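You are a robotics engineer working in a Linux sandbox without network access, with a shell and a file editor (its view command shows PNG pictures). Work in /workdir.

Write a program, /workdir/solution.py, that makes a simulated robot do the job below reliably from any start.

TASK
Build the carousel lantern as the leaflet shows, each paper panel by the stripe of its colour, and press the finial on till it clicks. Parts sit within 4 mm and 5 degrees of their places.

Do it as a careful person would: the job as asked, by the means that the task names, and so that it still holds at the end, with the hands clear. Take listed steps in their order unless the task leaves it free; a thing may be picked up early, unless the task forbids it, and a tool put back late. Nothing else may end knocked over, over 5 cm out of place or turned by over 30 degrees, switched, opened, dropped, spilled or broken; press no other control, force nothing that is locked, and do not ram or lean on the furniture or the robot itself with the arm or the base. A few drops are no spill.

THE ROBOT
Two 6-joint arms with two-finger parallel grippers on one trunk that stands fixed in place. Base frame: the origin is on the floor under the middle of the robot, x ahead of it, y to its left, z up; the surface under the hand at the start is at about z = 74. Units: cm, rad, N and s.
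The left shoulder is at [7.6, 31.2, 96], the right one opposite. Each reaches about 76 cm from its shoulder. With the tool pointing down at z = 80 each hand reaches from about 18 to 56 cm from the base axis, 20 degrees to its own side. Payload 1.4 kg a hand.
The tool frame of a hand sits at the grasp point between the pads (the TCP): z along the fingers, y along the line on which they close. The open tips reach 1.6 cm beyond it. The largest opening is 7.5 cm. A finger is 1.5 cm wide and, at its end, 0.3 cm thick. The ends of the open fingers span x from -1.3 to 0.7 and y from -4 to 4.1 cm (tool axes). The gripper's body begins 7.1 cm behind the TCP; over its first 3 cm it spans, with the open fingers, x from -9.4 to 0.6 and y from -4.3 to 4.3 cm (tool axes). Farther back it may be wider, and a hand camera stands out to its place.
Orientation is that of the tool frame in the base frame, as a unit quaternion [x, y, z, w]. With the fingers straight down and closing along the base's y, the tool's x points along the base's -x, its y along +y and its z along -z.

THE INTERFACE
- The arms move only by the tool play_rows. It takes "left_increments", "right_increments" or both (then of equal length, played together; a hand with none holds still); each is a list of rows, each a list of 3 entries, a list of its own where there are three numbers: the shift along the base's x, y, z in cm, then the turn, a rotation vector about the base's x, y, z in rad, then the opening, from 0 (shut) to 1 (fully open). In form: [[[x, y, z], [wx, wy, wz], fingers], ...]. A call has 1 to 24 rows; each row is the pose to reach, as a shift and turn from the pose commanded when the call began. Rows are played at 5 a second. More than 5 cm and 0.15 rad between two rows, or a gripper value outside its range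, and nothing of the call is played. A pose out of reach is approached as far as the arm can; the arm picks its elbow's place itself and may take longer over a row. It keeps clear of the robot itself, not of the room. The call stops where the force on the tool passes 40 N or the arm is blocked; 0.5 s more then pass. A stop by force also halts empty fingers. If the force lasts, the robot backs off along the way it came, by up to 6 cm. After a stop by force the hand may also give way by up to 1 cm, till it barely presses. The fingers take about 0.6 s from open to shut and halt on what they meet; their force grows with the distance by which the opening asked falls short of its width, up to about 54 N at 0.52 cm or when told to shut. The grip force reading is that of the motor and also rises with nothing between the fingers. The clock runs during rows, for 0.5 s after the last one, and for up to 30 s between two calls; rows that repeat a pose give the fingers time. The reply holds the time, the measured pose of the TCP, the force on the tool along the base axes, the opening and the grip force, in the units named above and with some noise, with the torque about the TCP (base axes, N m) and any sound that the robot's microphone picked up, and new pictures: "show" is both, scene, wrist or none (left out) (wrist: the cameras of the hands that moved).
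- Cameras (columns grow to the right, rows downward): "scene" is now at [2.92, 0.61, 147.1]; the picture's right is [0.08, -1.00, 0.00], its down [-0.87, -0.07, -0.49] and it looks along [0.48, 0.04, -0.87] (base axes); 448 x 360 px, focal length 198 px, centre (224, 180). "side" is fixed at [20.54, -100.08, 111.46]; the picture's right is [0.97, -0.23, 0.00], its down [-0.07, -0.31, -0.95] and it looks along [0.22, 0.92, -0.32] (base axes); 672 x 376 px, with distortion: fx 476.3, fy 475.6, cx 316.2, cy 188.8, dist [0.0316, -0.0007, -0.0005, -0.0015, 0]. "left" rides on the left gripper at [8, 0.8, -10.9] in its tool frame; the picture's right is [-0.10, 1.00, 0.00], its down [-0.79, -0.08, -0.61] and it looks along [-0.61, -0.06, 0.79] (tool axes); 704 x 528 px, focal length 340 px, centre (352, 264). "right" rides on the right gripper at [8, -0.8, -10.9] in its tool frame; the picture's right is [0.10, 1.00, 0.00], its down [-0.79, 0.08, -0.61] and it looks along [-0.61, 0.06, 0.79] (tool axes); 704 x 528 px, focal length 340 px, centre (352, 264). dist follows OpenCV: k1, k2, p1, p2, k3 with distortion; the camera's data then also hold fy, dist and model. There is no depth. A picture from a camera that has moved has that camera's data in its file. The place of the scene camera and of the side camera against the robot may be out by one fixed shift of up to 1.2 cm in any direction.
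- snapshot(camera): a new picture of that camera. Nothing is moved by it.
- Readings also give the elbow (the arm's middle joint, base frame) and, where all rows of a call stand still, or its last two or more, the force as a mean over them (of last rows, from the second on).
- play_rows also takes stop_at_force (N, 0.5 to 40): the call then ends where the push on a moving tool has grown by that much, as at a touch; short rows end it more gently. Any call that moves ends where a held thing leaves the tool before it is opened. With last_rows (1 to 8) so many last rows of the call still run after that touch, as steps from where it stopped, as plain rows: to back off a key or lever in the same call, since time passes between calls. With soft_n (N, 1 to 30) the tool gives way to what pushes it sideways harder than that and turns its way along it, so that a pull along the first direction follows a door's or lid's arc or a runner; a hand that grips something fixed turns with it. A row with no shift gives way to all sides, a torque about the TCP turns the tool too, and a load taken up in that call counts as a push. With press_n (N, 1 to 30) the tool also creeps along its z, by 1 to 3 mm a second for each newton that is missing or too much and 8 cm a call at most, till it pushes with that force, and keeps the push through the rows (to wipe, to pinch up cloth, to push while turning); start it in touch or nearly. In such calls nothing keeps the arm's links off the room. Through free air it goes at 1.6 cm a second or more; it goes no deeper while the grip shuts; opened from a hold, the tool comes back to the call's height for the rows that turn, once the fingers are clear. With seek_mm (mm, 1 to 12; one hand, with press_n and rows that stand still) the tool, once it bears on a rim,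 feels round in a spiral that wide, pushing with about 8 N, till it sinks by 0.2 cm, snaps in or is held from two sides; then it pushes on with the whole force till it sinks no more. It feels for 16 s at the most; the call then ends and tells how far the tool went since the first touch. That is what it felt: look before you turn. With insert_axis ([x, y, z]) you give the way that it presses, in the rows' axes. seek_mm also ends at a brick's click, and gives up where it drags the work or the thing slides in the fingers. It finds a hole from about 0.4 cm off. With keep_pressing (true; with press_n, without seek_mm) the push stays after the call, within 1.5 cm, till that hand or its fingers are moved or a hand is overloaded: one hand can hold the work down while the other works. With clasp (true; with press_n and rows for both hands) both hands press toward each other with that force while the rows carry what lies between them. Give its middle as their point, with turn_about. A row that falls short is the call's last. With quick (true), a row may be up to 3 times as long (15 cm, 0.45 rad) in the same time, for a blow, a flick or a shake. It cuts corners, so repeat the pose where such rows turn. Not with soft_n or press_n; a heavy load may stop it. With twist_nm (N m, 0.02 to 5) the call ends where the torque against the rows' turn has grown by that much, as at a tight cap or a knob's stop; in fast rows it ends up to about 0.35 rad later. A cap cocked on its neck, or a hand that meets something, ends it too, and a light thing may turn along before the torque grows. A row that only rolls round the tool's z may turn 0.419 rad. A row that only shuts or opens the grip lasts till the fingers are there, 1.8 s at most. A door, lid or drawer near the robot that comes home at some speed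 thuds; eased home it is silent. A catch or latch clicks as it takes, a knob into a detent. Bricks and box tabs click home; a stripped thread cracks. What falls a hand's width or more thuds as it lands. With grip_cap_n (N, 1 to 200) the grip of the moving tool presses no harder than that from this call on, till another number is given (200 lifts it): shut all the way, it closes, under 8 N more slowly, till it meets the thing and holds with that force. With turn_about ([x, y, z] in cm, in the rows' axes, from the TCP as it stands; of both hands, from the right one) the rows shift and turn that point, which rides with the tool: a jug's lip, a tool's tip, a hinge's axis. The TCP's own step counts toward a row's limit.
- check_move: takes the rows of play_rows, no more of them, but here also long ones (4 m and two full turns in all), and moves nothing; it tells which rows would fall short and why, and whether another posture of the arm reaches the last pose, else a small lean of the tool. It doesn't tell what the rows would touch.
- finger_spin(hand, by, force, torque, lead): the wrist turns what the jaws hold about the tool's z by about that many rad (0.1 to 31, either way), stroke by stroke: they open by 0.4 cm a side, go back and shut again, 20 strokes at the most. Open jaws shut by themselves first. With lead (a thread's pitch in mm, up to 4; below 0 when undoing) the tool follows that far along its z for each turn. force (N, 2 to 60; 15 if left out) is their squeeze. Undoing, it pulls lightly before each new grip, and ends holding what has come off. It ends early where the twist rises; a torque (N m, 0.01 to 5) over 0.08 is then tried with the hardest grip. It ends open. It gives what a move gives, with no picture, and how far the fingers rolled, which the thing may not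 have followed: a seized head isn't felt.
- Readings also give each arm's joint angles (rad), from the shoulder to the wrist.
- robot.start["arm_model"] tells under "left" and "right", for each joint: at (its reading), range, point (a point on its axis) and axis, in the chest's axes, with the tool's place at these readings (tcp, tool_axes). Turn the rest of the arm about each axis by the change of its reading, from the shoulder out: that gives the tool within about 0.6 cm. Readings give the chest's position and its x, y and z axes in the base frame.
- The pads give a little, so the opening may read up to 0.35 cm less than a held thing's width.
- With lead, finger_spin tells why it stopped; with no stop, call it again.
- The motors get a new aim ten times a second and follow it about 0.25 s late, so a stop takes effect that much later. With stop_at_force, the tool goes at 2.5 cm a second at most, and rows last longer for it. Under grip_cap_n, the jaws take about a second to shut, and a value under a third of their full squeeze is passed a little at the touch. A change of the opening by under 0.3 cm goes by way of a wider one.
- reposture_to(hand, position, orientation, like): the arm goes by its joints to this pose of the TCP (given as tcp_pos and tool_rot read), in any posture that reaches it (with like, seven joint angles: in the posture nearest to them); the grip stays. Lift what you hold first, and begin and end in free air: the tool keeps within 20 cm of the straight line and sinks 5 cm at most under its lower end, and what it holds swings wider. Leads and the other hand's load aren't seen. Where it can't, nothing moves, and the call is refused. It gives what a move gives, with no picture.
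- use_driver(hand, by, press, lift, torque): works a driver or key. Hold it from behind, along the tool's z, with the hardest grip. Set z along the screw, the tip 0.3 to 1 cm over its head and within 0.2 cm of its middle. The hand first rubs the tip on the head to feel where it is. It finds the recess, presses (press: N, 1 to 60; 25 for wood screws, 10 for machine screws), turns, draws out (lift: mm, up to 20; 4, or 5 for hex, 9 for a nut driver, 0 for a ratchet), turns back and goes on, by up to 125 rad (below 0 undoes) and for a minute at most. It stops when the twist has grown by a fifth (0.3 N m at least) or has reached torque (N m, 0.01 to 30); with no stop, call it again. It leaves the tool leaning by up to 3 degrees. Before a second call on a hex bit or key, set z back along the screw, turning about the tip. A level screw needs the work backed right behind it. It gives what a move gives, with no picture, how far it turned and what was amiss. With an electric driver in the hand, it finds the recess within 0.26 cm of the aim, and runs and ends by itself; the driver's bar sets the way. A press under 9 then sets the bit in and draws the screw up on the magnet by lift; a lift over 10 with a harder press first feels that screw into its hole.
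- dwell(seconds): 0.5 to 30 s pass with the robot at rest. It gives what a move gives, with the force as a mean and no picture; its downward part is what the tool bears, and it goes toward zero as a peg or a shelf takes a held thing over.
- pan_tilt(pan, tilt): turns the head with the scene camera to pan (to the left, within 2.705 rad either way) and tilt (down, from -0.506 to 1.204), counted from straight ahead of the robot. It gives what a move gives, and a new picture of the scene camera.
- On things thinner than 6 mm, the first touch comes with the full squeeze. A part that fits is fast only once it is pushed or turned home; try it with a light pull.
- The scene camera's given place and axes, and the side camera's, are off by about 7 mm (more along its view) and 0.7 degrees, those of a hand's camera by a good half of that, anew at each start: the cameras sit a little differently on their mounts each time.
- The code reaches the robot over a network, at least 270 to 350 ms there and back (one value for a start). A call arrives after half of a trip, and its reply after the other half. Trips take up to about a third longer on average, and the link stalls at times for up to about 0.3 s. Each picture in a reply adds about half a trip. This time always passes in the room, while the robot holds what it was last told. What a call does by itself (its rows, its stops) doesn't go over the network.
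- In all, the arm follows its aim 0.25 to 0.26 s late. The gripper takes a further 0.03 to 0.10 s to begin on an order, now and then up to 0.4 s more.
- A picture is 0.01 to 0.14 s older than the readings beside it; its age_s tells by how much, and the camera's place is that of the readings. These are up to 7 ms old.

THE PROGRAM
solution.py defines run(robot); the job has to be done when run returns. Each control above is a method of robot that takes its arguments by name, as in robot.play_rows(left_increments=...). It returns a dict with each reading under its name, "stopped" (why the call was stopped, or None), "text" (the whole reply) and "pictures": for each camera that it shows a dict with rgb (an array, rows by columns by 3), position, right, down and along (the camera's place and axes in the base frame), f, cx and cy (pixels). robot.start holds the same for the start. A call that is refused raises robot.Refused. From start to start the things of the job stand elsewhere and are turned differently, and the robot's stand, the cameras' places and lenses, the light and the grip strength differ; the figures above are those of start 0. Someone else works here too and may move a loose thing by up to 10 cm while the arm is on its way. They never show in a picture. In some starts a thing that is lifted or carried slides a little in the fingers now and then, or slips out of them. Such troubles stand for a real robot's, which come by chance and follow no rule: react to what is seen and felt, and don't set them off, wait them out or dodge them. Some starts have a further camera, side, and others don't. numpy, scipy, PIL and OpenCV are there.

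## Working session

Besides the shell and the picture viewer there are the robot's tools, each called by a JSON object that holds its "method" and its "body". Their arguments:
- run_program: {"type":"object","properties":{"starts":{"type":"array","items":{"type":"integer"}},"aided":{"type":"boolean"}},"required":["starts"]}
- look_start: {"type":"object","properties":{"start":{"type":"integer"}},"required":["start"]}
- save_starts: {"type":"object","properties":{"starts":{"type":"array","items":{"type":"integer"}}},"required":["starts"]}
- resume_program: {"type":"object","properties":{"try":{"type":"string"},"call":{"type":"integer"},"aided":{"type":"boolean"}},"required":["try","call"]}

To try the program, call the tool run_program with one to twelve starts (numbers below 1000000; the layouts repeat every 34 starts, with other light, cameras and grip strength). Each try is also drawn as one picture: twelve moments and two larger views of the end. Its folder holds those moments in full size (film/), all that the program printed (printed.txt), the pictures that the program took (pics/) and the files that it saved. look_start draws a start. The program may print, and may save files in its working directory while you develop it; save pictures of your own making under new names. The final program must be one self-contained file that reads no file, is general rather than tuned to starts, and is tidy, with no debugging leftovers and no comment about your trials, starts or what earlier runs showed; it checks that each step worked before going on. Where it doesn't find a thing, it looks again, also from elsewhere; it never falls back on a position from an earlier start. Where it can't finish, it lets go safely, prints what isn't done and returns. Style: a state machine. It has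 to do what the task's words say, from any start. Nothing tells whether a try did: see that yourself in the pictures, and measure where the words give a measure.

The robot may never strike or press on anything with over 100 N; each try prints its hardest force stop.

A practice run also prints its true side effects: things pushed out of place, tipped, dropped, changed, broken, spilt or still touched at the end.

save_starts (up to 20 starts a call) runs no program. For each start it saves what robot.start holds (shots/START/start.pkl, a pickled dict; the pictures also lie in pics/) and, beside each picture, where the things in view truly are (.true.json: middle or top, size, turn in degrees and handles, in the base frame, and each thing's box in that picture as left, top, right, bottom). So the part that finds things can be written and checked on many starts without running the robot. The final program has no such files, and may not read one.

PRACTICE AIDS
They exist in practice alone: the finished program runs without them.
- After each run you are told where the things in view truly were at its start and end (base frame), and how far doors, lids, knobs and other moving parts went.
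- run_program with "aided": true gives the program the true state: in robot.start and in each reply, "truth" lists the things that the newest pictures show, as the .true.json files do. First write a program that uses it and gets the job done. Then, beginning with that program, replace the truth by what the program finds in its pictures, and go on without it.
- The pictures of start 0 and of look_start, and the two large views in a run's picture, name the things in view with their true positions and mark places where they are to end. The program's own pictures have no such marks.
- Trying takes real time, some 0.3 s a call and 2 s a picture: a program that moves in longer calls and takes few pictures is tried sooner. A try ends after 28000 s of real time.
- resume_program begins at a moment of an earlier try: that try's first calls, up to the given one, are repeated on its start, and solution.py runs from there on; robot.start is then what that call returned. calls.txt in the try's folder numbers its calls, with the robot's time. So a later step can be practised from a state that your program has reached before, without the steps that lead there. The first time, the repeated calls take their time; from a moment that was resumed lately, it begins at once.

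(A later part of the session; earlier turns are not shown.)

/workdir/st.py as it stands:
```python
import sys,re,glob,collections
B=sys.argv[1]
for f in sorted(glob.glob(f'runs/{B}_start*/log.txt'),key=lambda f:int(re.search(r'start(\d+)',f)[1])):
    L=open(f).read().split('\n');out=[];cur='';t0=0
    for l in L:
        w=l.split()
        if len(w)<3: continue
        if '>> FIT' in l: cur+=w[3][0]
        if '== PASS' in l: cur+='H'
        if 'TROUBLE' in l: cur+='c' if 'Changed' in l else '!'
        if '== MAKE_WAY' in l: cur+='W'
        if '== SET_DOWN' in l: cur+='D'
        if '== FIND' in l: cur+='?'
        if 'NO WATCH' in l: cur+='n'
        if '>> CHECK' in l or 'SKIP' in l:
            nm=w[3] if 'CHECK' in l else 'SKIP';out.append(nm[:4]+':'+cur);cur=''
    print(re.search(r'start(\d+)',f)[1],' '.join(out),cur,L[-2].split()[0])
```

{"method": "run_program", "body": {"starts": [36,37,38,39,43,46,47,50,51,55,74,93]}}

```text
start 36: the program ran to its end; ended at 1201 s after 728 calls; force stops 0; side effects: none; picture: runs/019_start36/film.png
truly, at the start (base frame, cm): lantern base middle [42.4, -2.6, 75.4], turned 87.0 degrees; grooved post middle [33.5, 26.0, 83.0], turned -89.0 degrees; grooved post middle [39.3, 26.1, 83.0], turned -89.0 degrees; grooved post middle [45.1, 26.3, 83.0], turned -89.0 degrees; grooved post middle [50.9, 26.4, 83.0], turned -89.0 degrees; green paper panel middle [33.0, 38.5, 81.2], turned -89.0 degrees; red paper panel middle [38.8, 38.6, 81.2], turned -89.0 degrees; blue paper panel middle [44.6, 38.8, 81.2], turned -89.0 degrees; yellow paper panel middle [50.4, 38.9, 81.2], turned -89.0 degrees; tea light middle [31.8, 16.0, 75.7], turned -178.0 degrees; tea light middle [25.4, 42.4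, 74.9], turned 26.0 degrees; bamboo spindle middle [51.0, 18.9, 80.4], turned -89.0 degrees; carp carousel middle [43.3, -23.5, 79.9], turned -87.0 degrees; top frame middle [42.8, -44.0, 76.6], turned 24.0 degrees; lotus finial middle [30.6, -19.7, 76.8], turned -103.0 degrees; bamboo board middle [42.1, 30.2, 75.6], turned -89.0 degrees
truly, at the end (base frame, cm): lantern base middle [42.4, -2.6, 75.4], turned 87.0 degrees; grooved post middle [49.1, -9.9, 83.0], turned 87.0 degrees; grooved post middle [49.8, 4.1, 83.1], turned 178.0 degrees; grooved post middle [35.1, -9.3, 83.1], turned -2.0 degrees; grooved post middle [35.7, 4.7, 83.0], turned -93.0 degrees; green paper panel middle [35.4, -2.3, 83.2], turned 88.0 degrees; red paper panel middle [49.4, -2.9, 83.2], turned 87.0 degrees; blue paper panel middle [42.1, -9.6, 83.2], turned 177.0 degrees; yellow paper panel middle [42.7, 4.4, 83.2], turned 177.0 degrees; tea light middle [42.4, -6.3, 77.1], turned 164.0 degrees; tea light middle [42.7, 1.1, 77.1], turned -157.0 degrees; bamboo spindle middle [42.4, -2.6, 80.4], turned 136.0 degrees; carp carousel middle [42.4, -2.6, 85.3], turned -106.0 degrees; top frame middle [42.4, -2.6, 90.7], turned -3.0 degrees; lotus finial middle [42.4, -2.6, 92.7], turned -77.0 degrees; bamboo board middle [39.3, -34.2, 77.3], turned -87.0 degrees
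The lantern is built and the finial has clicked.

start 37: the program ran to its end; ended at 1129 s after 697 calls; force stops 0; side effects: none; picture: runs/019_start37/film.png
truly, at the start (base frame, cm): lantern base middle [32.0, -1.7, 75.4], turned -97.0 degrees; grooved post middle [32.8, 25.5, 83.0], turned -90.0 degrees; grooved post middle [38.6, 25.5, 83.0], turned -90.0 degrees; grooved post middle [44.4, 25.5, 83.0], turned -90.0 degrees; grooved post middle [50.2, 25.5, 83.0], turned -90.0 degrees; green paper panel middle [33.0, 38.0, 81.2], turned -90.0 degrees; red paper panel middle [38.8, 38.0, 81.2], turned -90.0 degrees; blue paper panel middle [44.6, 38.0, 81.2], turned -90.0 degrees; yellow paper panel middle [50.4, 38.0, 81.2], turned -90.0 degrees; tea light middle [26.0, 21.2, 74.9], turned 74.0 degrees; tea light middle [53.7, 8.2, 74.9], turned -52.0 degrees; bamboo spindle middle [50.2, 18.0, 80.4], turned -90.0 degrees; carp carousel middle [46.1, -24.0, 79.9], turned -94.0 degrees; top frame middle [48.7, -40.1, 76.6], turned 82.0 degrees; lotus finial middle [28.9, -28.1, 76.8], turned -28.0 degrees; bamboo board middle [41.5, 29.5, 75.6], turned -90.0 degrees
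truly, at the end (base frame, cm): lantern base middle [32.0, -1.7, 75.4], turned -97.0 degrees; grooved post middle [38.1, -9.5, 83.0], turned 83.0 degrees; grooved post middle [39.7, 4.4, 83.1], turned 174.0 degrees; grooved post middle [24.2, -7.9, 83.1], turned -6.0 degrees; grooved post middle [25.8, 6.0, 83.0], turned -97.0 degrees; green paper panel middle [38.9, -2.5, 83.2], turned 83.0 degrees; red paper panel middle [25.0, -0.9, 83.2], turned 83.0 degrees; blue paper panel middle [32.7, 5.2, 83.2], turned 173.0 degrees; yellow paper panel middle [31.2, -8.7, 83.2], turned 173.0 degrees; tea light middle [32.4, 1.7, 77.1], turned 27.0 degrees; tea light middle [31.6, -5.3, 77.1], turned -138.0 degrees; bamboo spindle middle [32.0, -1.7, 80.4], turned 174.0 degrees; carp carousel middle [31.9, -1.7, 85.3], turned -99.0 degrees; top frame middle [32.0, -1.8, 90.7], turned 83.0 degrees; lotus finial middle [32.0, -1.8, 92.7], turned -36.0 degrees; bamboo board middle [40.8, -34.2, 77.3], turned -94.0 degrees
The lantern is built and the finial has clicked.

start 38: the program ran to its end; ended at 1189 s after 712 calls; force stops 0; side effects: none; picture: runs/019_start38/film.png
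truly, at the start (base frame, cm): lantern base middle [45.6, -0.5, 75.4], turned 84.0 degrees; grooved post middle [37.8, 25.5, 83.0], turned -90.0 degrees; grooved post middle [43.6, 25.5, 83.0], turned -90.0 degrees; grooved post middle [49.4, 25.5, 83.0], turned -90.0 degrees; grooved post middle [55.2, 25.5, 83.0], turned -90.0 degrees; green paper panel middle [38.0, 38.0, 81.2], turned -90.0 degrees; red paper panel middle [43.8, 38.0, 81.2], turned -90.0 degrees; blue paper panel middle [49.6, 38.0, 81.2], turned -90.0 degrees; yellow paper panel middle [55.4, 38.0, 81.2], turned -90.0 degrees; tea light middle [42.7, 17.9, 75.7], turned 139.0 degrees; tea light middle [30.4, 23.8, 74.9], turned 36.0 degrees; bamboo spindle middle [55.2, 18.0, 80.4], turned -90.0 degrees; carp carousel middle [49.4, -23.6, 79.9], turned -84.0 degrees; top frame middle [45.3, -49.4, 76.3], turned -154.0 degrees; lotus finial middle [34.0, -27.5, 76.8], turned 170.0 degrees; bamboo board middle [46.5, 29.5, 75.6], turned -90.0 degrees
truly, at the end (base frame, cm): lantern base middle [45.6, -0.5, 75.4], turned 84.0 degrees; grooved post middle [51.9, -8.2, 83.0], turned 84.0 degrees; grooved post middle [53.4, 5.7, 83.1], turned 174.0 degrees; grooved post middle [37.9, -6.7, 83.1], turned -6.0 degrees; grooved post middle [39.5, 7.2, 83.0], turned -96.0 degrees; green paper panel middle [38.7, 0.3, 83.2], turned 84.0 degrees; red paper panel middle [52.6, -1.3, 83.2], turned 83.0 degrees; blue paper panel middle [44.9, -7.5, 83.2], turned 174.0 degrees; yellow paper panel middle [46.4, 6.4, 83.2], turned 174.0 degrees; tea light middle [45.2, -4.0, 77.1], turned 96.0 degrees; tea light middle [46.1, 3.0, 77.1], turned 109.0 degrees; bamboo spindle middle [45.6, -0.5, 80.4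], turned 174.0 degrees; carp carousel middle [45.6, -0.5, 85.3], turned -48.0 degrees; top frame middle [45.6, -0.4, 90.7], turned 174.0 degrees; lotus finial middle [45.6, -0.4, 92.7], turned 164.0 degrees; bamboo board middle [46.0, -34.5, 77.3], turned -84.0 degrees
The lantern is built and the finial has clicked.

start 39: the program ran to its end; ended at 1847 s after 1026 calls; force stops 0; side effects: none; picture: runs/019_start39/film.png
truly, at the start (base frame, cm): lantern base middle [49.3, -2.7, 75.4], turned -97.0 degrees; grooved post middle [37.8, 25.5, 83.0], turned -90.0 degrees; grooved post middle [43.6, 25.5, 83.0], turned -90.0 degrees; grooved post middle [49.4, 25.5, 83.0], turned -90.0 degrees; grooved post middle [55.2, 25.5, 83.0], turned -90.0 degrees; green paper panel middle [38.0, 38.0, 81.2], turned -90.0 degrees; red paper panel middle [43.8, 38.0, 81.2], turned -90.0 degrees; blue paper panel middle [49.6, 38.0, 81.2], turned -90.0 degrees; yellow paper panel middle [55.4, 38.0, 81.2], turned -90.0 degrees; tea light middle [30.5, 48.1, 74.9], turned 85.0 degrees; tea light middle [30.8, 19.8, 74.9], turned 162.0 degrees; bamboo spindle middle [55.2, 18.0, 80.4], turned -90.0 degrees; carp carousel middle [53.3, -24.3, 79.9], turned -93.0 degrees; top frame middle [55.4, -47.1, 76.5], turned -32.0 degrees; lotus finial middle [31.0, -22.3, 76.0], turned 147.0 degrees; bamboo board middle [46.5, 29.5, 75.6], turned -90.0 degrees
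truly, at the end (base frame, cm): lantern base middle [47.2, -2.5, 75.4], turned -98.0 degrees; grooved post middle [53.1, -10.4, 83.1], turned 82.0 degrees; grooved post middle [55.1, 3.4, 83.0], turned 172.0 degrees; grooved post middle [39.2, -8.4, 83.0], turned -8.0 degrees; grooved post middle [41.3, 5.5, 83.1], turned -98.0 degrees; green paper panel middle [54.1, -3.5, 83.2], turned 81.0 degrees; red paper panel middle [40.2, -1.4, 83.2], turned 81.0 degrees; blue paper panel middle [48.2, 4.4, 83.2], turned 172.0 degrees; yellow paper panel middle [46.2, -9.4, 83.2], turned 172.0 degrees; tea light middle [46.8, -6.1, 77.1], turned -40.0 degrees; tea light middle [47.8, 1.0, 77.1], turned 162.0 degrees; bamboo spindle middle [47.2, -2.5, 80.4], turned -170.0 degrees; carp carousel middle [47.2, -2.5, 85.3], turned -54.0 degrees; top frame middle [47.2, -2.5, 90.7], turned -8.0 degrees; lotus finial middle [31.0, -22.3, 76.0], turned 147.0 degrees; bamboo board middle [46.5, 29.5, 75.6], turned -90.0 degrees
Not done: finial (the finial is not found).

start 43: the program ran to its end; ended at 1263 s after 769 calls; force stops 0; side effects: none; picture: runs/019_start43/film.png
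truly, at the start (base frame, cm): lantern base middle [36.1, -7.4, 75.4], turned 164.0 degrees; grooved post middle [32.8, 20.5, 83.0], turned -90.0 degrees; grooved post middle [38.6, 20.5, 83.0], turned -90.0 degrees; grooved post middle [44.4, 20.5, 83.0], turned -90.0 degrees; grooved post middle [50.2, 20.5, 83.0], turned -90.0 degrees; green paper panel middle [33.0, 33.0, 81.2], turned -90.0 degrees; red paper panel middle [38.8, 33.0, 81.2], turned -90.0 degrees; blue paper panel middle [44.6, 33.0, 81.2], turned -90.0 degrees; yellow paper panel middle [50.4, 33.0, 81.2], turned -90.0 degrees; tea light middle [25.4, 34.3, 74.9], turned 56.0 degrees; tea light middle [29.2, 27.8, 75.7], turned -178.0 degrees; bamboo spindle middle [50.2, 13.0, 80.4], turned -90.0 degrees; carp carousel middle [46.2, -28.7, 79.9], turned -94.0 degrees; top frame middle [34.4, -50.0, 76.6], turned -123.0 degrees; lotus finial middle [31.4, -23.3, 76.8], turned -32.0 degrees; bamboo board middle [41.5, 24.5, 75.6], turned -90.0 degrees
truly, at the end (base frame, cm): lantern base middle [35.1, -4.5, 75.4], turned 163.0 degrees; grooved post middle [39.8, -13.2, 83.0], turned 73.0 degrees; grooved post middle [43.8, 0.2, 83.1], turned 163.0 degrees; grooved post middle [26.4, -9.2, 83.1], turned -17.0 degrees; grooved post middle [30.4, 4.3, 83.0], turned -107.0 degrees; green paper panel middle [33.1, -11.2, 83.2], turned 163.0 degrees; red paper panel middle [37.1, 2.3, 83.2], turned 163.0 degrees; blue paper panel middle [41.8, -6.4, 83.2], turned 73.0 degrees; yellow paper panel middle [28.4, -2.4, 83.2], turned 73.0 degrees; tea light middle [31.6, -3.6, 77.1], turned 88.0 degrees; tea light middle [38.6, -5.6, 77.1], turned 162.0 degrees; bamboo spindle middle [35.0, -4.5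, 80.4], turned -128.0 degrees; carp carousel middle [35.0, -4.5, 85.3], turned -141.0 degrees; top frame middle [35.1, -4.4, 90.7], turned -16.0 degrees; lotus finial middle [35.1, -4.4, 92.7], turned 39.0 degrees; bamboo board middle [40.9, -38.9, 77.3], turned -94.0 degrees
The lantern is built and the finial has clicked.

start 46: the program ran to its end; ended at 1145 s after 705 calls; force stops 0; side effects: none; picture: runs/019_start46/film.png
truly, at the start (base frame, cm): lantern base middle [39.7, -2.3, 75.4], turned 93.0 degrees; grooved post middle [37.8, 25.5, 83.0], turned -90.0 degrees; grooved post middle [43.6, 25.5, 83.0], turned -90.0 degrees; grooved post middle [49.4, 25.5, 83.0], turned -90.0 degrees; grooved post middle [55.2, 25.5, 83.0], turned -90.0 degrees; green paper panel middle [38.0, 38.0, 81.2], turned -90.0 degrees; red paper panel middle [43.8, 38.0, 81.2], turned -90.0 degrees; blue paper panel middle [49.6, 38.0, 81.2], turned -90.0 degrees; yellow paper panel middle [55.4, 38.0, 81.2], turned -90.0 degrees; tea light middle [30.1, 20.3, 74.9], turned 89.0 degrees; tea light middle [30.8, 31.4, 74.9], turned -29.0 degrees; bamboo spindle middle [55.2, 18.0, 80.4], turned -90.0 degrees; carp carousel middle [51.7, -22.8, 79.9], turned -86.0 degrees; top frame middle [51.9, -42.3, 76.6], turned 42.0 degrees; lotus finial middle [37.1, -27.4, 76.8], turned -175.0 degrees; bamboo board middle [46.5, 29.5, 75.6], turned -90.0 degrees
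truly, at the end (base frame, cm): lantern base middle [39.7, -2.3, 75.4], turned 93.0 degrees; grooved post middle [47.1, -8.8, 83.1], turned 94.0 degrees; grooved post middle [46.3, 5.2, 83.0], turned -176.0 degrees; grooved post middle [33.1, -9.7, 83.0], turned 3.0 degrees; grooved post middle [32.3, 4.3, 83.1], turned -87.0 degrees; green paper panel middle [32.7, -2.7, 83.2], turned 94.0 degrees; red paper panel middle [46.7, -1.8, 83.2], turned 94.0 degrees; blue paper panel middle [40.2, -9.3, 83.2], turned -176.0 degrees; yellow paper panel middle [39.2, 4.7, 83.2], turned -176.0 degrees; tea light middle [39.5, 1.2, 77.1], turned 4.0 degrees; tea light middle [40.0, -6.0, 77.1], turned -6.0 degrees; bamboo spindle middle [39.7, -2.3, 80.4], turned 169.0 degrees; carp carousel middle [39.7, -2.3, 85.3], turned -110.0 degrees; top frame middle [39.7, -2.3, 90.7], turned 94.0 degrees; lotus finial middle [39.7, -2.3, 92.7], turned -151.0 degrees; bamboo board middle [47.8, -33.5, 77.3], turned -86.0 degrees
The lantern is built and the finial has clicked.

start 47: the program ran to its end; ended at 1230 s after 762 calls; force stops 0; side effects: none; picture: runs/019_start47/film.png
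truly, at the start (base frame, cm): lantern base middle [45.2, -3.0, 75.4], turned -103.0 degrees; grooved post middle [42.8, 25.5, 83.0], turned -90.0 degrees; grooved post middle [48.6, 25.5, 83.0], turned -90.0 degrees; grooved post middle [54.4, 25.5, 83.0], turned -90.0 degrees; grooved post middle [60.2, 25.5, 83.0], turned -90.0 degrees; green paper panel middle [43.0, 38.0, 81.2], turned -90.0 degrees; red paper panel middle [48.8, 38.0, 81.2], turned -90.0 degrees; blue paper panel middle [54.6, 38.0, 81.2], turned -90.0 degrees; yellow paper panel middle [60.4, 38.0, 81.2], turned -90.0 degrees; tea light middle [46.7, 19.0, 75.7], turned 81.0 degrees; tea light middle [65.5, 3.9, 74.9], turned 177.0 degrees; bamboo spindle middle [60.2, 18.0, 80.4], turned -90.0 degrees; carp carousel middle [55.5, -23.9, 79.9], turned -88.0 degrees; top frame middle [50.9, -47.8, 76.4], turned 29.0 degrees; lotus finial middle [46.8, -27.3, 76.8], turned -159.0 degrees; bamboo board middle [51.2, -34.5, 77.3], turned -88.0 degrees
truly, at the end (base frame, cm): lantern base middle [45.2, -3.0, 75.4], turned -103.0 degrees; grooved post middle [50.4, -11.4, 83.0], turned 77.0 degrees; grooved post middle [53.7, 2.2, 83.1], turned 167.0 degrees; grooved post middle [36.8, -8.3, 83.1], turned -13.0 degrees; grooved post middle [40.0, 5.4, 83.0], turned -103.0 degrees; green paper panel middle [52.0, -4.6, 83.2], turned 77.0 degrees; red paper panel middle [38.4, -1.4, 83.2], turned 77.0 degrees; blue paper panel middle [46.8, 3.8, 83.2], turned 167.0 degrees; yellow paper panel middle [43.6, -9.8, 83.2], turned 167.0 degrees; tea light middle [44.5, -6.5, 77.1], turned 65.0 degrees; tea light middle [46.1, 0.5, 77.1], turned 114.0 degrees; bamboo spindle middle [45.2, -3.0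, 80.4], turned 167.0 degrees; carp carousel middle [45.2, -3.0, 85.3], turned -84.0 degrees; top frame middle [45.3, -3.1, 90.7], turned -13.0 degrees; lotus finial middle [45.3, -3.1, 92.7], turned -171.0 degrees; bamboo board middle [51.6, 29.3, 75.6], turned -90.0 degrees
The lantern is built and the finial has clicked.

start 50: the program ran to its end; ended at 1096 s after 686 calls; force stops 0; side effects: none; picture: runs/019_start50/film.png
truly, at the start (base frame, cm): lantern base middle [34.3, 2.8, 75.4], turned 88.0 degrees; grooved post middle [32.8, 30.5, 83.0], turned -90.0 degrees; grooved post middle [38.6, 30.5, 83.0], turned -90.0 degrees; grooved post middle [44.4, 30.5, 83.0], turned -90.0 degrees; grooved post middle [50.2, 30.5, 83.0], turned -90.0 degrees; green paper panel middle [33.0, 43.0, 81.2], turned -90.0 degrees; red paper panel middle [38.8, 43.0, 81.2], turned -90.0 degrees; blue paper panel middle [44.6, 43.0, 81.2], turned -90.0 degrees; yellow paper panel middle [50.4, 43.0, 81.2], turned -90.0 degrees; tea light middle [26.0, 17.6, 74.9], turned -171.0 degrees; tea light middle [24.6, 30.5, 74.9], turned 151.0 degrees; bamboo spindle middle [50.2, 23.0, 80.4], turned -90.0 degrees; carp carousel middle [50.9, -9.0, 77.2], turned -2.0 degrees; top frame middle [36.7, -36.0, 76.6], turned 98.0 degrees; lotus finial middle [32.9, -20.8, 76.8], turned -32.0 degrees; bamboo board middle [41.5, 34.5, 75.6], turned -90.0 degrees
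truly, at the end (base frame, cm): lantern base middle [34.3, 2.8, 75.4], turned 88.0 degrees; grooved post middle [41.0, -4.5, 83.0], turned 88.0 degrees; grooved post middle [41.6, 9.5, 83.1], turned 178.0 degrees; grooved post middle [27.0, -4.0, 83.1], turned -2.0 degrees; grooved post middle [27.5, 10.0, 83.0], turned -92.0 degrees; green paper panel middle [27.3, 3.1, 83.2], turned 88.0 degrees; red paper panel middle [41.3, 2.5, 83.2], turned 88.0 degrees; blue paper panel middle [34.0, -4.2, 83.2], turned 178.0 degrees; yellow paper panel middle [34.6, 9.8, 83.2], turned 178.0 degrees; tea light middle [34.2, -0.7, 77.1], turned -178.0 degrees; tea light middle [34.6, 6.3, 77.1], turned -151.0 degrees; bamboo spindle middle [34.3, 2.8, 80.4], turned 178.0 degrees; carp carousel middle [34.3, 2.8, 85.3], turned -16.0 degrees; top frame middle [34.4, 2.8, 90.7], turned -92.0 degrees; lotus finial middle [34.4, 2.8, 92.7], turned 3.0 degrees; bamboo board middle [41.5, 34.5, 75.6], turned -90.0 degrees
The lantern is built and the finial has clicked.

start 51: the program ran to its end; ended at 1273 s after 763 calls; force stops 0; side effects: none; picture: runs/019_start51/film.png
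truly, at the start (base frame, cm): lantern base middle [40.0, -11.7, 75.4], turned -166.0 degrees; grooved post middle [37.8, 15.5, 83.0], turned -90.0 degrees; grooved post middle [43.6, 15.5, 83.0], turned -90.0 degrees; grooved post middle [49.4, 15.5, 83.0], turned -90.0 degrees; grooved post middle [55.2, 15.5, 83.0], turned -90.0 degrees; green paper panel middle [38.0, 28.0, 81.2], turned -90.0 degrees; red paper panel middle [43.8, 28.0, 81.2], turned -90.0 degrees; blue paper panel middle [49.6, 28.0, 81.2], turned -90.0 degrees; yellow paper panel middle [55.4, 28.0, 81.2], turned -90.0 degrees; tea light middle [56.4, -14.7, 74.9], turned -69.0 degrees; tea light middle [30.2, 13.2, 74.9], turned -37.0 degrees; bamboo spindle middle [55.2, 8.0, 80.4], turned -90.0 degrees; carp carousel middle [50.0, -31.8, 79.9], turned -89.0 degrees; top frame middle [38.4, -49.4, 76.6], turned -24.0 degrees; lotus finial middle [35.5, -31.2, 76.8], turned -111.0 degrees; bamboo board middle [45.6, -42.4, 77.3], turned -89.0 degrees
truly, at the end (base frame, cm): lantern base middle [40.0, -11.7, 75.4], turned -166.0 degrees; grooved post middle [48.5, -16.8, 83.1], turned 104.0 degrees; grooved post middle [45.1, -3.2, 83.0], turned -166.0 degrees; grooved post middle [34.9, -20.1, 83.0], turned 14.0 degrees; grooved post middle [31.5, -6.5, 83.1], turned -76.0 degrees; green paper panel middle [41.7, -18.5, 83.2], turned -166.0 degrees; red paper panel middle [38.3, -4.9, 83.2], turned 14.0 degrees; blue paper panel middle [46.8, -10.0, 83.2], turned -76.0 degrees; yellow paper panel middle [33.2, -13.4, 83.2], turned -76.0 degrees; tea light middle [36.4, -12.5, 77.1], turned -58.0 degrees; tea light middle [43.5, -10.9, 77.1], turned -95.0 degrees; bamboo spindle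 middle [40.0, -11.7, 80.4], turned -91.0 degrees; carp carousel middle [40.0, -11.7, 85.3], turned -148.0 degrees; top frame middle [40.0, -11.6, 90.7], turned 14.0 degrees; lotus finial middle [40.0, -11.6, 92.7], turned -98.0 degrees; bamboo board middle [45.6, -42.4, 77.3], turned -89.0 degrees
The lantern is built and the finial has clicked.

start 55: the program ran to its end; ended at 1295 s after 792 calls; force stops 0; side effects: none; picture: runs/019_start55/film.png
truly, at the start (base frame, cm): lantern base middle [32.8, -1.7, 75.4], turned -70.0 degrees; grooved post middle [27.8, 25.5, 83.0], turned -90.0 degrees; grooved post middle [33.6, 25.5, 83.0], turned -90.0 degrees; grooved post middle [39.4, 25.5, 83.0], turned -90.0 degrees; grooved post middle [45.2, 25.5, 83.0], turned -90.0 degrees; green paper panel middle [28.0, 38.0, 81.2], turned -90.0 degrees; red paper panel middle [33.8, 38.0, 81.2], turned -90.0 degrees; blue paper panel middle [39.6, 38.0, 81.2], turned -90.0 degrees; yellow paper panel middle [45.4, 38.0, 81.2], turned -90.0 degrees; tea light middle [20.5, 30.6, 74.9], turned -17.0 degrees; tea light middle [60.2, 41.6, 74.9], turned 102.0 degrees; bamboo spindle middle [45.2, 18.0, 80.4], turned -90.0 degrees; carp carousel middle [42.8, -22.7, 79.9], turned -90.0 degrees; top frame middle [37.0, -49.0, 76.2], turned -157.0 degrees; lotus finial middle [21.3, -20.1, 76.0], turned 112.0 degrees; bamboo board middle [36.5, 29.5, 75.6], turned -90.0 degrees
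truly, at the end (base frame, cm): lantern base middle [32.8, -1.7, 75.4], turned -70.0 degrees; grooved post middle [41.8, -6.0, 83.0], turned 110.0 degrees; grooved post middle [28.5, -10.7, 83.1], turned 19.0 degrees; grooved post middle [37.1, 7.2, 83.1], turned -161.0 degrees; grooved post middle [23.9, 2.5, 83.0], turned -70.0 degrees; green paper panel middle [39.4, 0.6, 83.2], turned 110.0 degrees; red paper panel middle [26.2, -4.1, 83.2], turned 110.0 degrees; blue paper panel middle [30.5, 4.9, 83.2], turned -160.0 degrees; yellow paper panel middle [35.2, -8.3, 83.2], turned 20.0 degrees; tea light middle [31.6, 1.6, 77.1], turned 106.0 degrees; tea light middle [34.0, -5.2, 77.1], turned -69.0 degrees; bamboo spindle middle [32.8, -1.7, 80.4], turned 166.0 degrees; carp carousel middle [32.8, -1.7, 85.3], turned -68.0 degrees; top frame middle [32.8, -1.7, 90.7], turned -161.0 degrees; lotus finial middle [32.8, -1.7, 92.7], turned 42.0 degrees; bamboo board middle [38.3, -33.2, 77.3], turned -90.0 degrees
The lantern is built and the finial has clicked.
Not done: the rack is not back in its place.

start 74: the program ran to its end; ended at 1276 s after 727 calls; force stops 0; side effects: none; picture: runs/019_start74/film.png
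truly, at the start (base frame, cm): lantern base middle [41.7, -4.2, 75.4], turned 90.0 degrees; grooved post middle [37.8, 20.5, 83.0], turned -90.0 degrees; grooved post middle [43.6, 20.5, 83.0], turned -90.0 degrees; grooved post middle [49.4, 20.5, 83.0], turned -90.0 degrees; grooved post middle [55.2, 20.5, 83.0], turned -90.0 degrees; green paper panel middle [38.0, 33.0, 81.2], turned -90.0 degrees; red paper panel middle [43.8, 33.0, 81.2], turned -90.0 degrees; blue paper panel middle [49.6, 33.0, 81.2], turned -90.0 degrees; yellow paper panel middle [55.4, 33.0, 81.2], turned -90.0 degrees; tea light middle [31.8, 21.7, 74.9], turned -57.0 degrees; tea light middle [71.8, 18.1, 74.9], turned 37.0 degrees; bamboo spindle middle [55.2, 13.0, 80.4], turned -90.0 degrees; carp carousel middle [53.5, -22.6, 77.2], turned -157.0 degrees; top frame middle [46.8, -49.6, 76.6], turned -23.0 degrees; lotus finial middle [34.8, -26.2, 76.8], turned -35.0 degrees; bamboo board middle [46.5, 24.5, 75.6], turned -90.0 degrees
truly, at the end (base frame, cm): lantern base middle [41.7, -4.2, 75.4], turned 90.0 degrees; grooved post middle [48.7, -11.3, 83.1], turned 90.0 degrees; grooved post middle [48.7, 2.8, 83.0], turned -179.0 degrees; grooved post middle [34.7, -11.2, 83.0], turned 0.0 degrees; grooved post middle [34.7, 2.8, 83.1], turned -90.0 degrees; green paper panel middle [34.7, -4.2, 83.2], turned 90.0 degrees; red paper panel middle [48.7, -4.2, 83.2], turned 90.0 degrees; blue paper panel middle [41.7, -11.3, 83.2], turned 180.0 degrees; yellow paper panel middle [41.7, 2.8, 83.2], turned 180.0 degrees; tea light middle [41.6, -0.6, 77.1], turned 43.0 degrees; tea light middle [41.8, -7.9, 77.1], turned -25.0 degrees; bamboo spindle middle [41.7, -4.2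, 80.4], turned 166.0 degrees; carp carousel middle [41.7, -4.2, 85.3], turned 159.0 degrees; top frame middle [41.7, -4.2, 90.7], turned 0.0 degrees; lotus finial middle [41.7, -4.2, 92.7], turned -39.0 degrees; bamboo board middle [43.4, -37.1, 77.3], turned -100.0 degrees
The lantern is built and the finial has clicked.

start 93: the program ran to its end; ended at 1232 s after 725 calls; force stops 0; side effects: none; picture: runs/019_start93/film.png
truly, at the start (base frame, cm): lantern base middle [43.7, -7.7, 75.4], turned -84.0 degrees; grooved post middle [32.8, 20.5, 83.0], turned -90.0 degrees; grooved post middle [38.6, 20.5, 83.0], turned -90.0 degrees; grooved post middle [44.4, 20.5, 83.0], turned -90.0 degrees; grooved post middle [50.2, 20.5, 83.0], turned -90.0 degrees; green paper panel middle [33.0, 33.0, 81.2], turned -90.0 degrees; red paper panel middle [38.8, 33.0, 81.2], turned -90.0 degrees; blue paper panel middle [44.6, 33.0, 81.2], turned -90.0 degrees; yellow paper panel middle [50.4, 33.0, 81.2], turned -90.0 degrees; tea light middle [22.4, 26.0, 74.9], turned -25.0 degrees; tea light middle [24.4, 11.8, 74.9], turned -39.0 degrees; bamboo spindle middle [50.2, 13.0, 80.4], turned -90.0 degrees; carp carousel middle [44.1, -27.6, 79.9], turned -94.0 degrees; top frame middle [37.1, -50.0, 76.5], turned 52.0 degrees; lotus finial middle [34.0, -23.6, 76.8], turned -50.0 degrees; bamboo board middle [41.5, 24.5, 75.6], turned -90.0 degrees
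truly, at the end (base frame, cm): lantern base middle [41.7, -7.6, 75.4], turned -85.0 degrees; grooved post middle [49.3, -13.9, 83.0], turned 95.0 degrees; grooved post middle [48.0, 0.0, 83.1], turned -175.0 degrees; grooved post middle [35.3, -15.2, 83.1], turned 5.0 degrees; grooved post middle [34.1, -1.2, 83.0], turned -85.0 degrees; green paper panel middle [48.7, -6.9, 83.2], turned -85.0 degrees; red paper panel middle [34.7, -8.2, 83.2], turned 95.0 degrees; blue paper panel middle [41.1, -0.6, 83.2], turned -175.0 degrees; yellow paper panel middle [42.3, -14.5, 83.2], turned 5.0 degrees; tea light middle [41.4, -4.1, 77.1], turned 111.0 degrees; tea light middle [42.0, -11.2, 77.1], turned 157.0 degrees; bamboo spindle middle [41.7, -7.6, 80.4], turned -171.0 degrees; carp carousel middle [41.6, -7.6, 85.3], turned -87.0 degrees; top frame middle [41.7, -7.6, 90.7], turned -174.0 degrees; lotus finial middle [41.7, -7.6, 92.7], turned -56.0 degrees; bamboo board middle [38.8, -37.8, 77.3], turned -94.0 degrees
The lantern is built and the finial has clicked.
```

```bash
cd /workdir && cp -r src old/src10 && python st.py 019 2>&1 | cut -c1-220 | head -100
```

```text
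36 tea:??p tea:p spin:cs caro:p post:Hs post:s post:s post:s gree:p red:Hp blue:p yell:p top:p fini:c?p  1200
37 tea:???p tea:p spin:s caro:p post:s post:s post:s post:s gree:p red:p blue:p yell:p top:!!?cp fini:p  1129
38 tea:??p tea:p spin:s caro:p post:s post:s post:s post:s gree:p red:Hp blue:p yell:p top:p fini:p  1189
39 tea:???p tea:p spin:s caro:?ps post:HHss post:s post:s post:s gree:Hp red:p blue:p yell:HHp top:p SKIP:?!?!?!  1847
43 tea:?p tea:p spin:s caro:p post:Hs post:s post:s post:ss gree:p red:p!p blue:pr yell:p top:p fini:p  1263
46 tea:??p tea:p spin:s caro:p post:Hss post:s post:s post:s gree:p red:p blue:p yell:p top:p fini:p  1144
47 tea:?p tea:p spin:s caro:p post:Hs post:s post:cs post:s gree:Hp red:p blue:p yell:W?pr top:p fini:p  1230
50 tea:?p tea:p spin:s caro:p post:s post:s post:s post:s gree:p red:p blue:p yell:p top:p fini:p  1096
51 tea:?p tea:p spin:s caro:p post:s post:s post:HHs post:s gree:p red:p blue:pr yell:HHp top:p fini:p  1273
55 tea:???p tea:W?W?W?p spin:s caro:p post:s post:s post:s post:s gree:p red:p blue:p yell:Hp top:p fini:p  1295
74 tea:??p tea:p spin:s caro:p post:Hs post:s post:s post:s gree:p red:pr blue:p yell:p top:p fini:p  1276
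93 tea:???p tea:p spin:s caro:?p post:Hs post:s post:s post:s gree:p red:p blue:p yell:Hp top:p fini:p  1232
```

```bash
cd /workdir && grep -n -i "finial\|== FIND\|find \|TROUBLE" runs/019_start39/log.txt | cut -c1-220 | head -120
```

```text
38:  25     guess finial [(0.58, 31.0, -21.0), (0.39, 58.0, -37.0), (0.35, 53.0, -13.0)]
39:  25     guess finial [(0.59, 31.0, -22.0), (0.37, 56.0, -33.0), (0.26, 51.0, -13.0)]
41:  25     FOUND finial 0.74 -0.10 False mm[315.8 -205.8 754.0] deg[74.7 65.6 -74.7]
50:  31     guess finial [(0.62, 31.0, -24.0), (0.33, 33.0, -17.0), (0.27, 30.0, -27.0), (0.26, 49.0, -14.0)]
51:  31     guess finial [(0.48, 31.0, -22.0), (0.32, 33.0, -19.0)]
52:  31     MISS finial 0.22 chi 0 len 78 sh 1.00 far 0.5 
62:  37     guess finial [(0.33, 48.0, -12.0), (0.29, 53.0, -12.0)]
63:  37     guess finial [(0.31, 51.0, -13.0)]
72:  49     guess finial []
73:  49     guess finial []
80:  54     guess finial []
81:  54     guess finial []
90:  60     guess finial [(0.37, 54.0, 39.0)]
91:  60     guess finial [(0.31, 54.0, 39.0)]
103:  70     guess finial [(0.26, 66.0, 33.0)]
104:  70     guess finial []
110:  70 == FIND tea light 1 cpu 20.24
111:  70 find tea light 1 [30.9 20.3 74.9]
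123:  78     guess finial []
124:  78     guess finial []
126:  78 == FIND tea light 1 cpu 21.93
127:  78 find tea light 2 [30.5 48.7 74.9]
133:  86     guess finial []
134:  86     guess finial []
136:  86 == FIND tea light 1 cpu 23.18
137:  86 find finial [ 31.2 -22.1  75.4]
144:  92     guess finial [(0.58, 31.0, -20.0)]
145:  92     guess finial [(0.58, 31.0, -22.0)]
147:  92     FOUND finial 0.61 -0.08 False mm[312.3 -217.5 740.0] deg[0.0 0.0 5.8]
154: 101     guess finial [(0.42, 30.0, -21.0)]
155: 101     guess finial [(0.46, 31.0, -22.0)]
156: 101     MISS finial 0.38 chi 6 len 188 sh 1.00 far 1.6 
160: 113     guess finial [(0.71, 65.0, 39.0), (0.58, 58.0, 34.0), (0.52, 65.0, 39.0), (0.52, 60.0, 35.0)]
161: 113     guess finial [(0.68, 63.0, 37.0), (0.67, 57.0, 33.0), (0.55, 59.0, 35.0), (0.43, 66.0, 39.0)]
162: 113     guess finial [(0.71, 65.0, 39.0), (0.58, 58.0, 34.0), (0.52, 65.0, 39.0), (0.52, 60.0, 35.0)]
163: 113     guess finial [(0.68, 63.0, 37.0), (0.67, 57.0, 33.0), (0.55, 59.0, 35.0), (0.43, 66.0, 39.0)]
164: 113 find finial [64.4 37.9 75.4]
168: 125     guess finial []
169: 125     guess finial []
170: 125 find finial [ 68.  -21.   75.7]
177: 132     guess finial []
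178: 132     guess finial []
179: 132 find finial [57.  33.  76.4]
183: 138     guess finial [(0.37, 54.0, 34.0)]
184: 138     guess finial []
185: 138 find finial [ 68.  -15.   75.7]
188: 148     guess finial []
189: 148     guess finial []
190: 148 find finial [ 62.  -27.   75.7]
197: 152     guess finial [(0.34, 59.0, -22.0)]
198: 152     guess finial [(0.27, 60.0, -20.0)]
199: 152 find finial [68.  -9.  75.7]
202: 164     guess finial []
203: 164     guess finial []
204: 164 find finial [ 74.  -15.   75.7]
209: 174     guess finial []
210: 174     guess finial []
211: 174 find finial [68.  -3.  75.7]
214: 184     guess finial []
215: 184     guess finial []
216: 184 find finial [ 56.  -24.   76.5]
225: 193     guess finial [(0.42, 65.0, -1.0), (0.27, 63.0, 2.0)]
226: 193     guess finial [(0.26, 63.0, -5.0), (0.25, 61.0, -2.0)]
227: 193 find finial [ 62.  -45.   75.7]
232: 204     guess finial [(0.44, 63.0, -11.0), (0.33, 60.0, -19.0)]
233: 204     guess finial [(0.27, 63.0, -13.0), (0.26, 60.0, -18.0)]
234: 204 find finial [ 74.  -24.   75.7]
239: 209     guess finial []
240: 209     guess finial []
241: 209 find finial [74.  -9.  75.7]
248: 217     guess finial []
249: 217     guess finial []
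250: 217 find finial [ 53.  -42.   76.5]
258: 231     guess finial []
259: 231     guess finial []
260: 231 find finial [71.   3.  75.7]
265: 240     guess finial []
266: 240     guess finial []
267: 240 find finial [ 68.  -45.   75.7]
271: 245     guess finial []
272: 245     guess finial []
531: 479 == FIND carousel cpu 138.50
532: 479 find base [47.2 -2.2 74.5]
540: 487     guess finial [(0.44, 56.0, 39.0), (0.35, 53.0, 34.0)]
541: 487     guess finial [(0.25, 55.0, 37.0)]
1651:1469 == FIND finial cpu 246.82
1655:1485     guess finial []
1656:1485     guess finial []
1657:1485     guess finial []
1658:1485     guess finial []
1659:1485 find finial [ 68.  -15.   75.7]
1664:1497     guess finial []
1665:1497     guess finial []
1666:1497 find finial [62.  -6.  75.7]
1671:1502     guess finial []
1672:1502     guess finial []
1673:1502 find finial [ 71.  -21.   75.7]
1678:1507     guess finial []
1679:1507     guess finial []
1680:1507 find finial [68.  -6.  75.7]
1685:1513     guess finial []
1686:1513     guess finial []
1687:1513 find finial [ 74.  -12.   75.7]
1692:1518     guess finial []
1693:1518     guess finial []
1694:1518 find finial [53.   9.  75.7]
1698:1535     guess finial []
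1699:1535     guess finial []
1700:1535 find finial [ 41.  -24.   76.5]
1705:1540     guess finial [(0.68, 31.0, -23.0)]
1706:1540     guess finial [(0.64, 31.0, -22.0)]
1708:1540     FOUND finial 0.64 -0.10 False mm[311.5 -218.4 740.0] deg[0.0 0.0 0.6]
1713:1548     guess finial []
1714:1548     guess finial [(0.45, 31.0, -22.0)]
1715:1548     MISS finial 0.37 chi 1 len 189 sh 1.00 far 0.5 
1716:1548 find finial [71.   0.  75.7]
1721:1555     guess finial []
1722:1555     guess finial []
1723:1555 find finial [ 68.  -24.   75.7]
1726:1560     guess finial []
```

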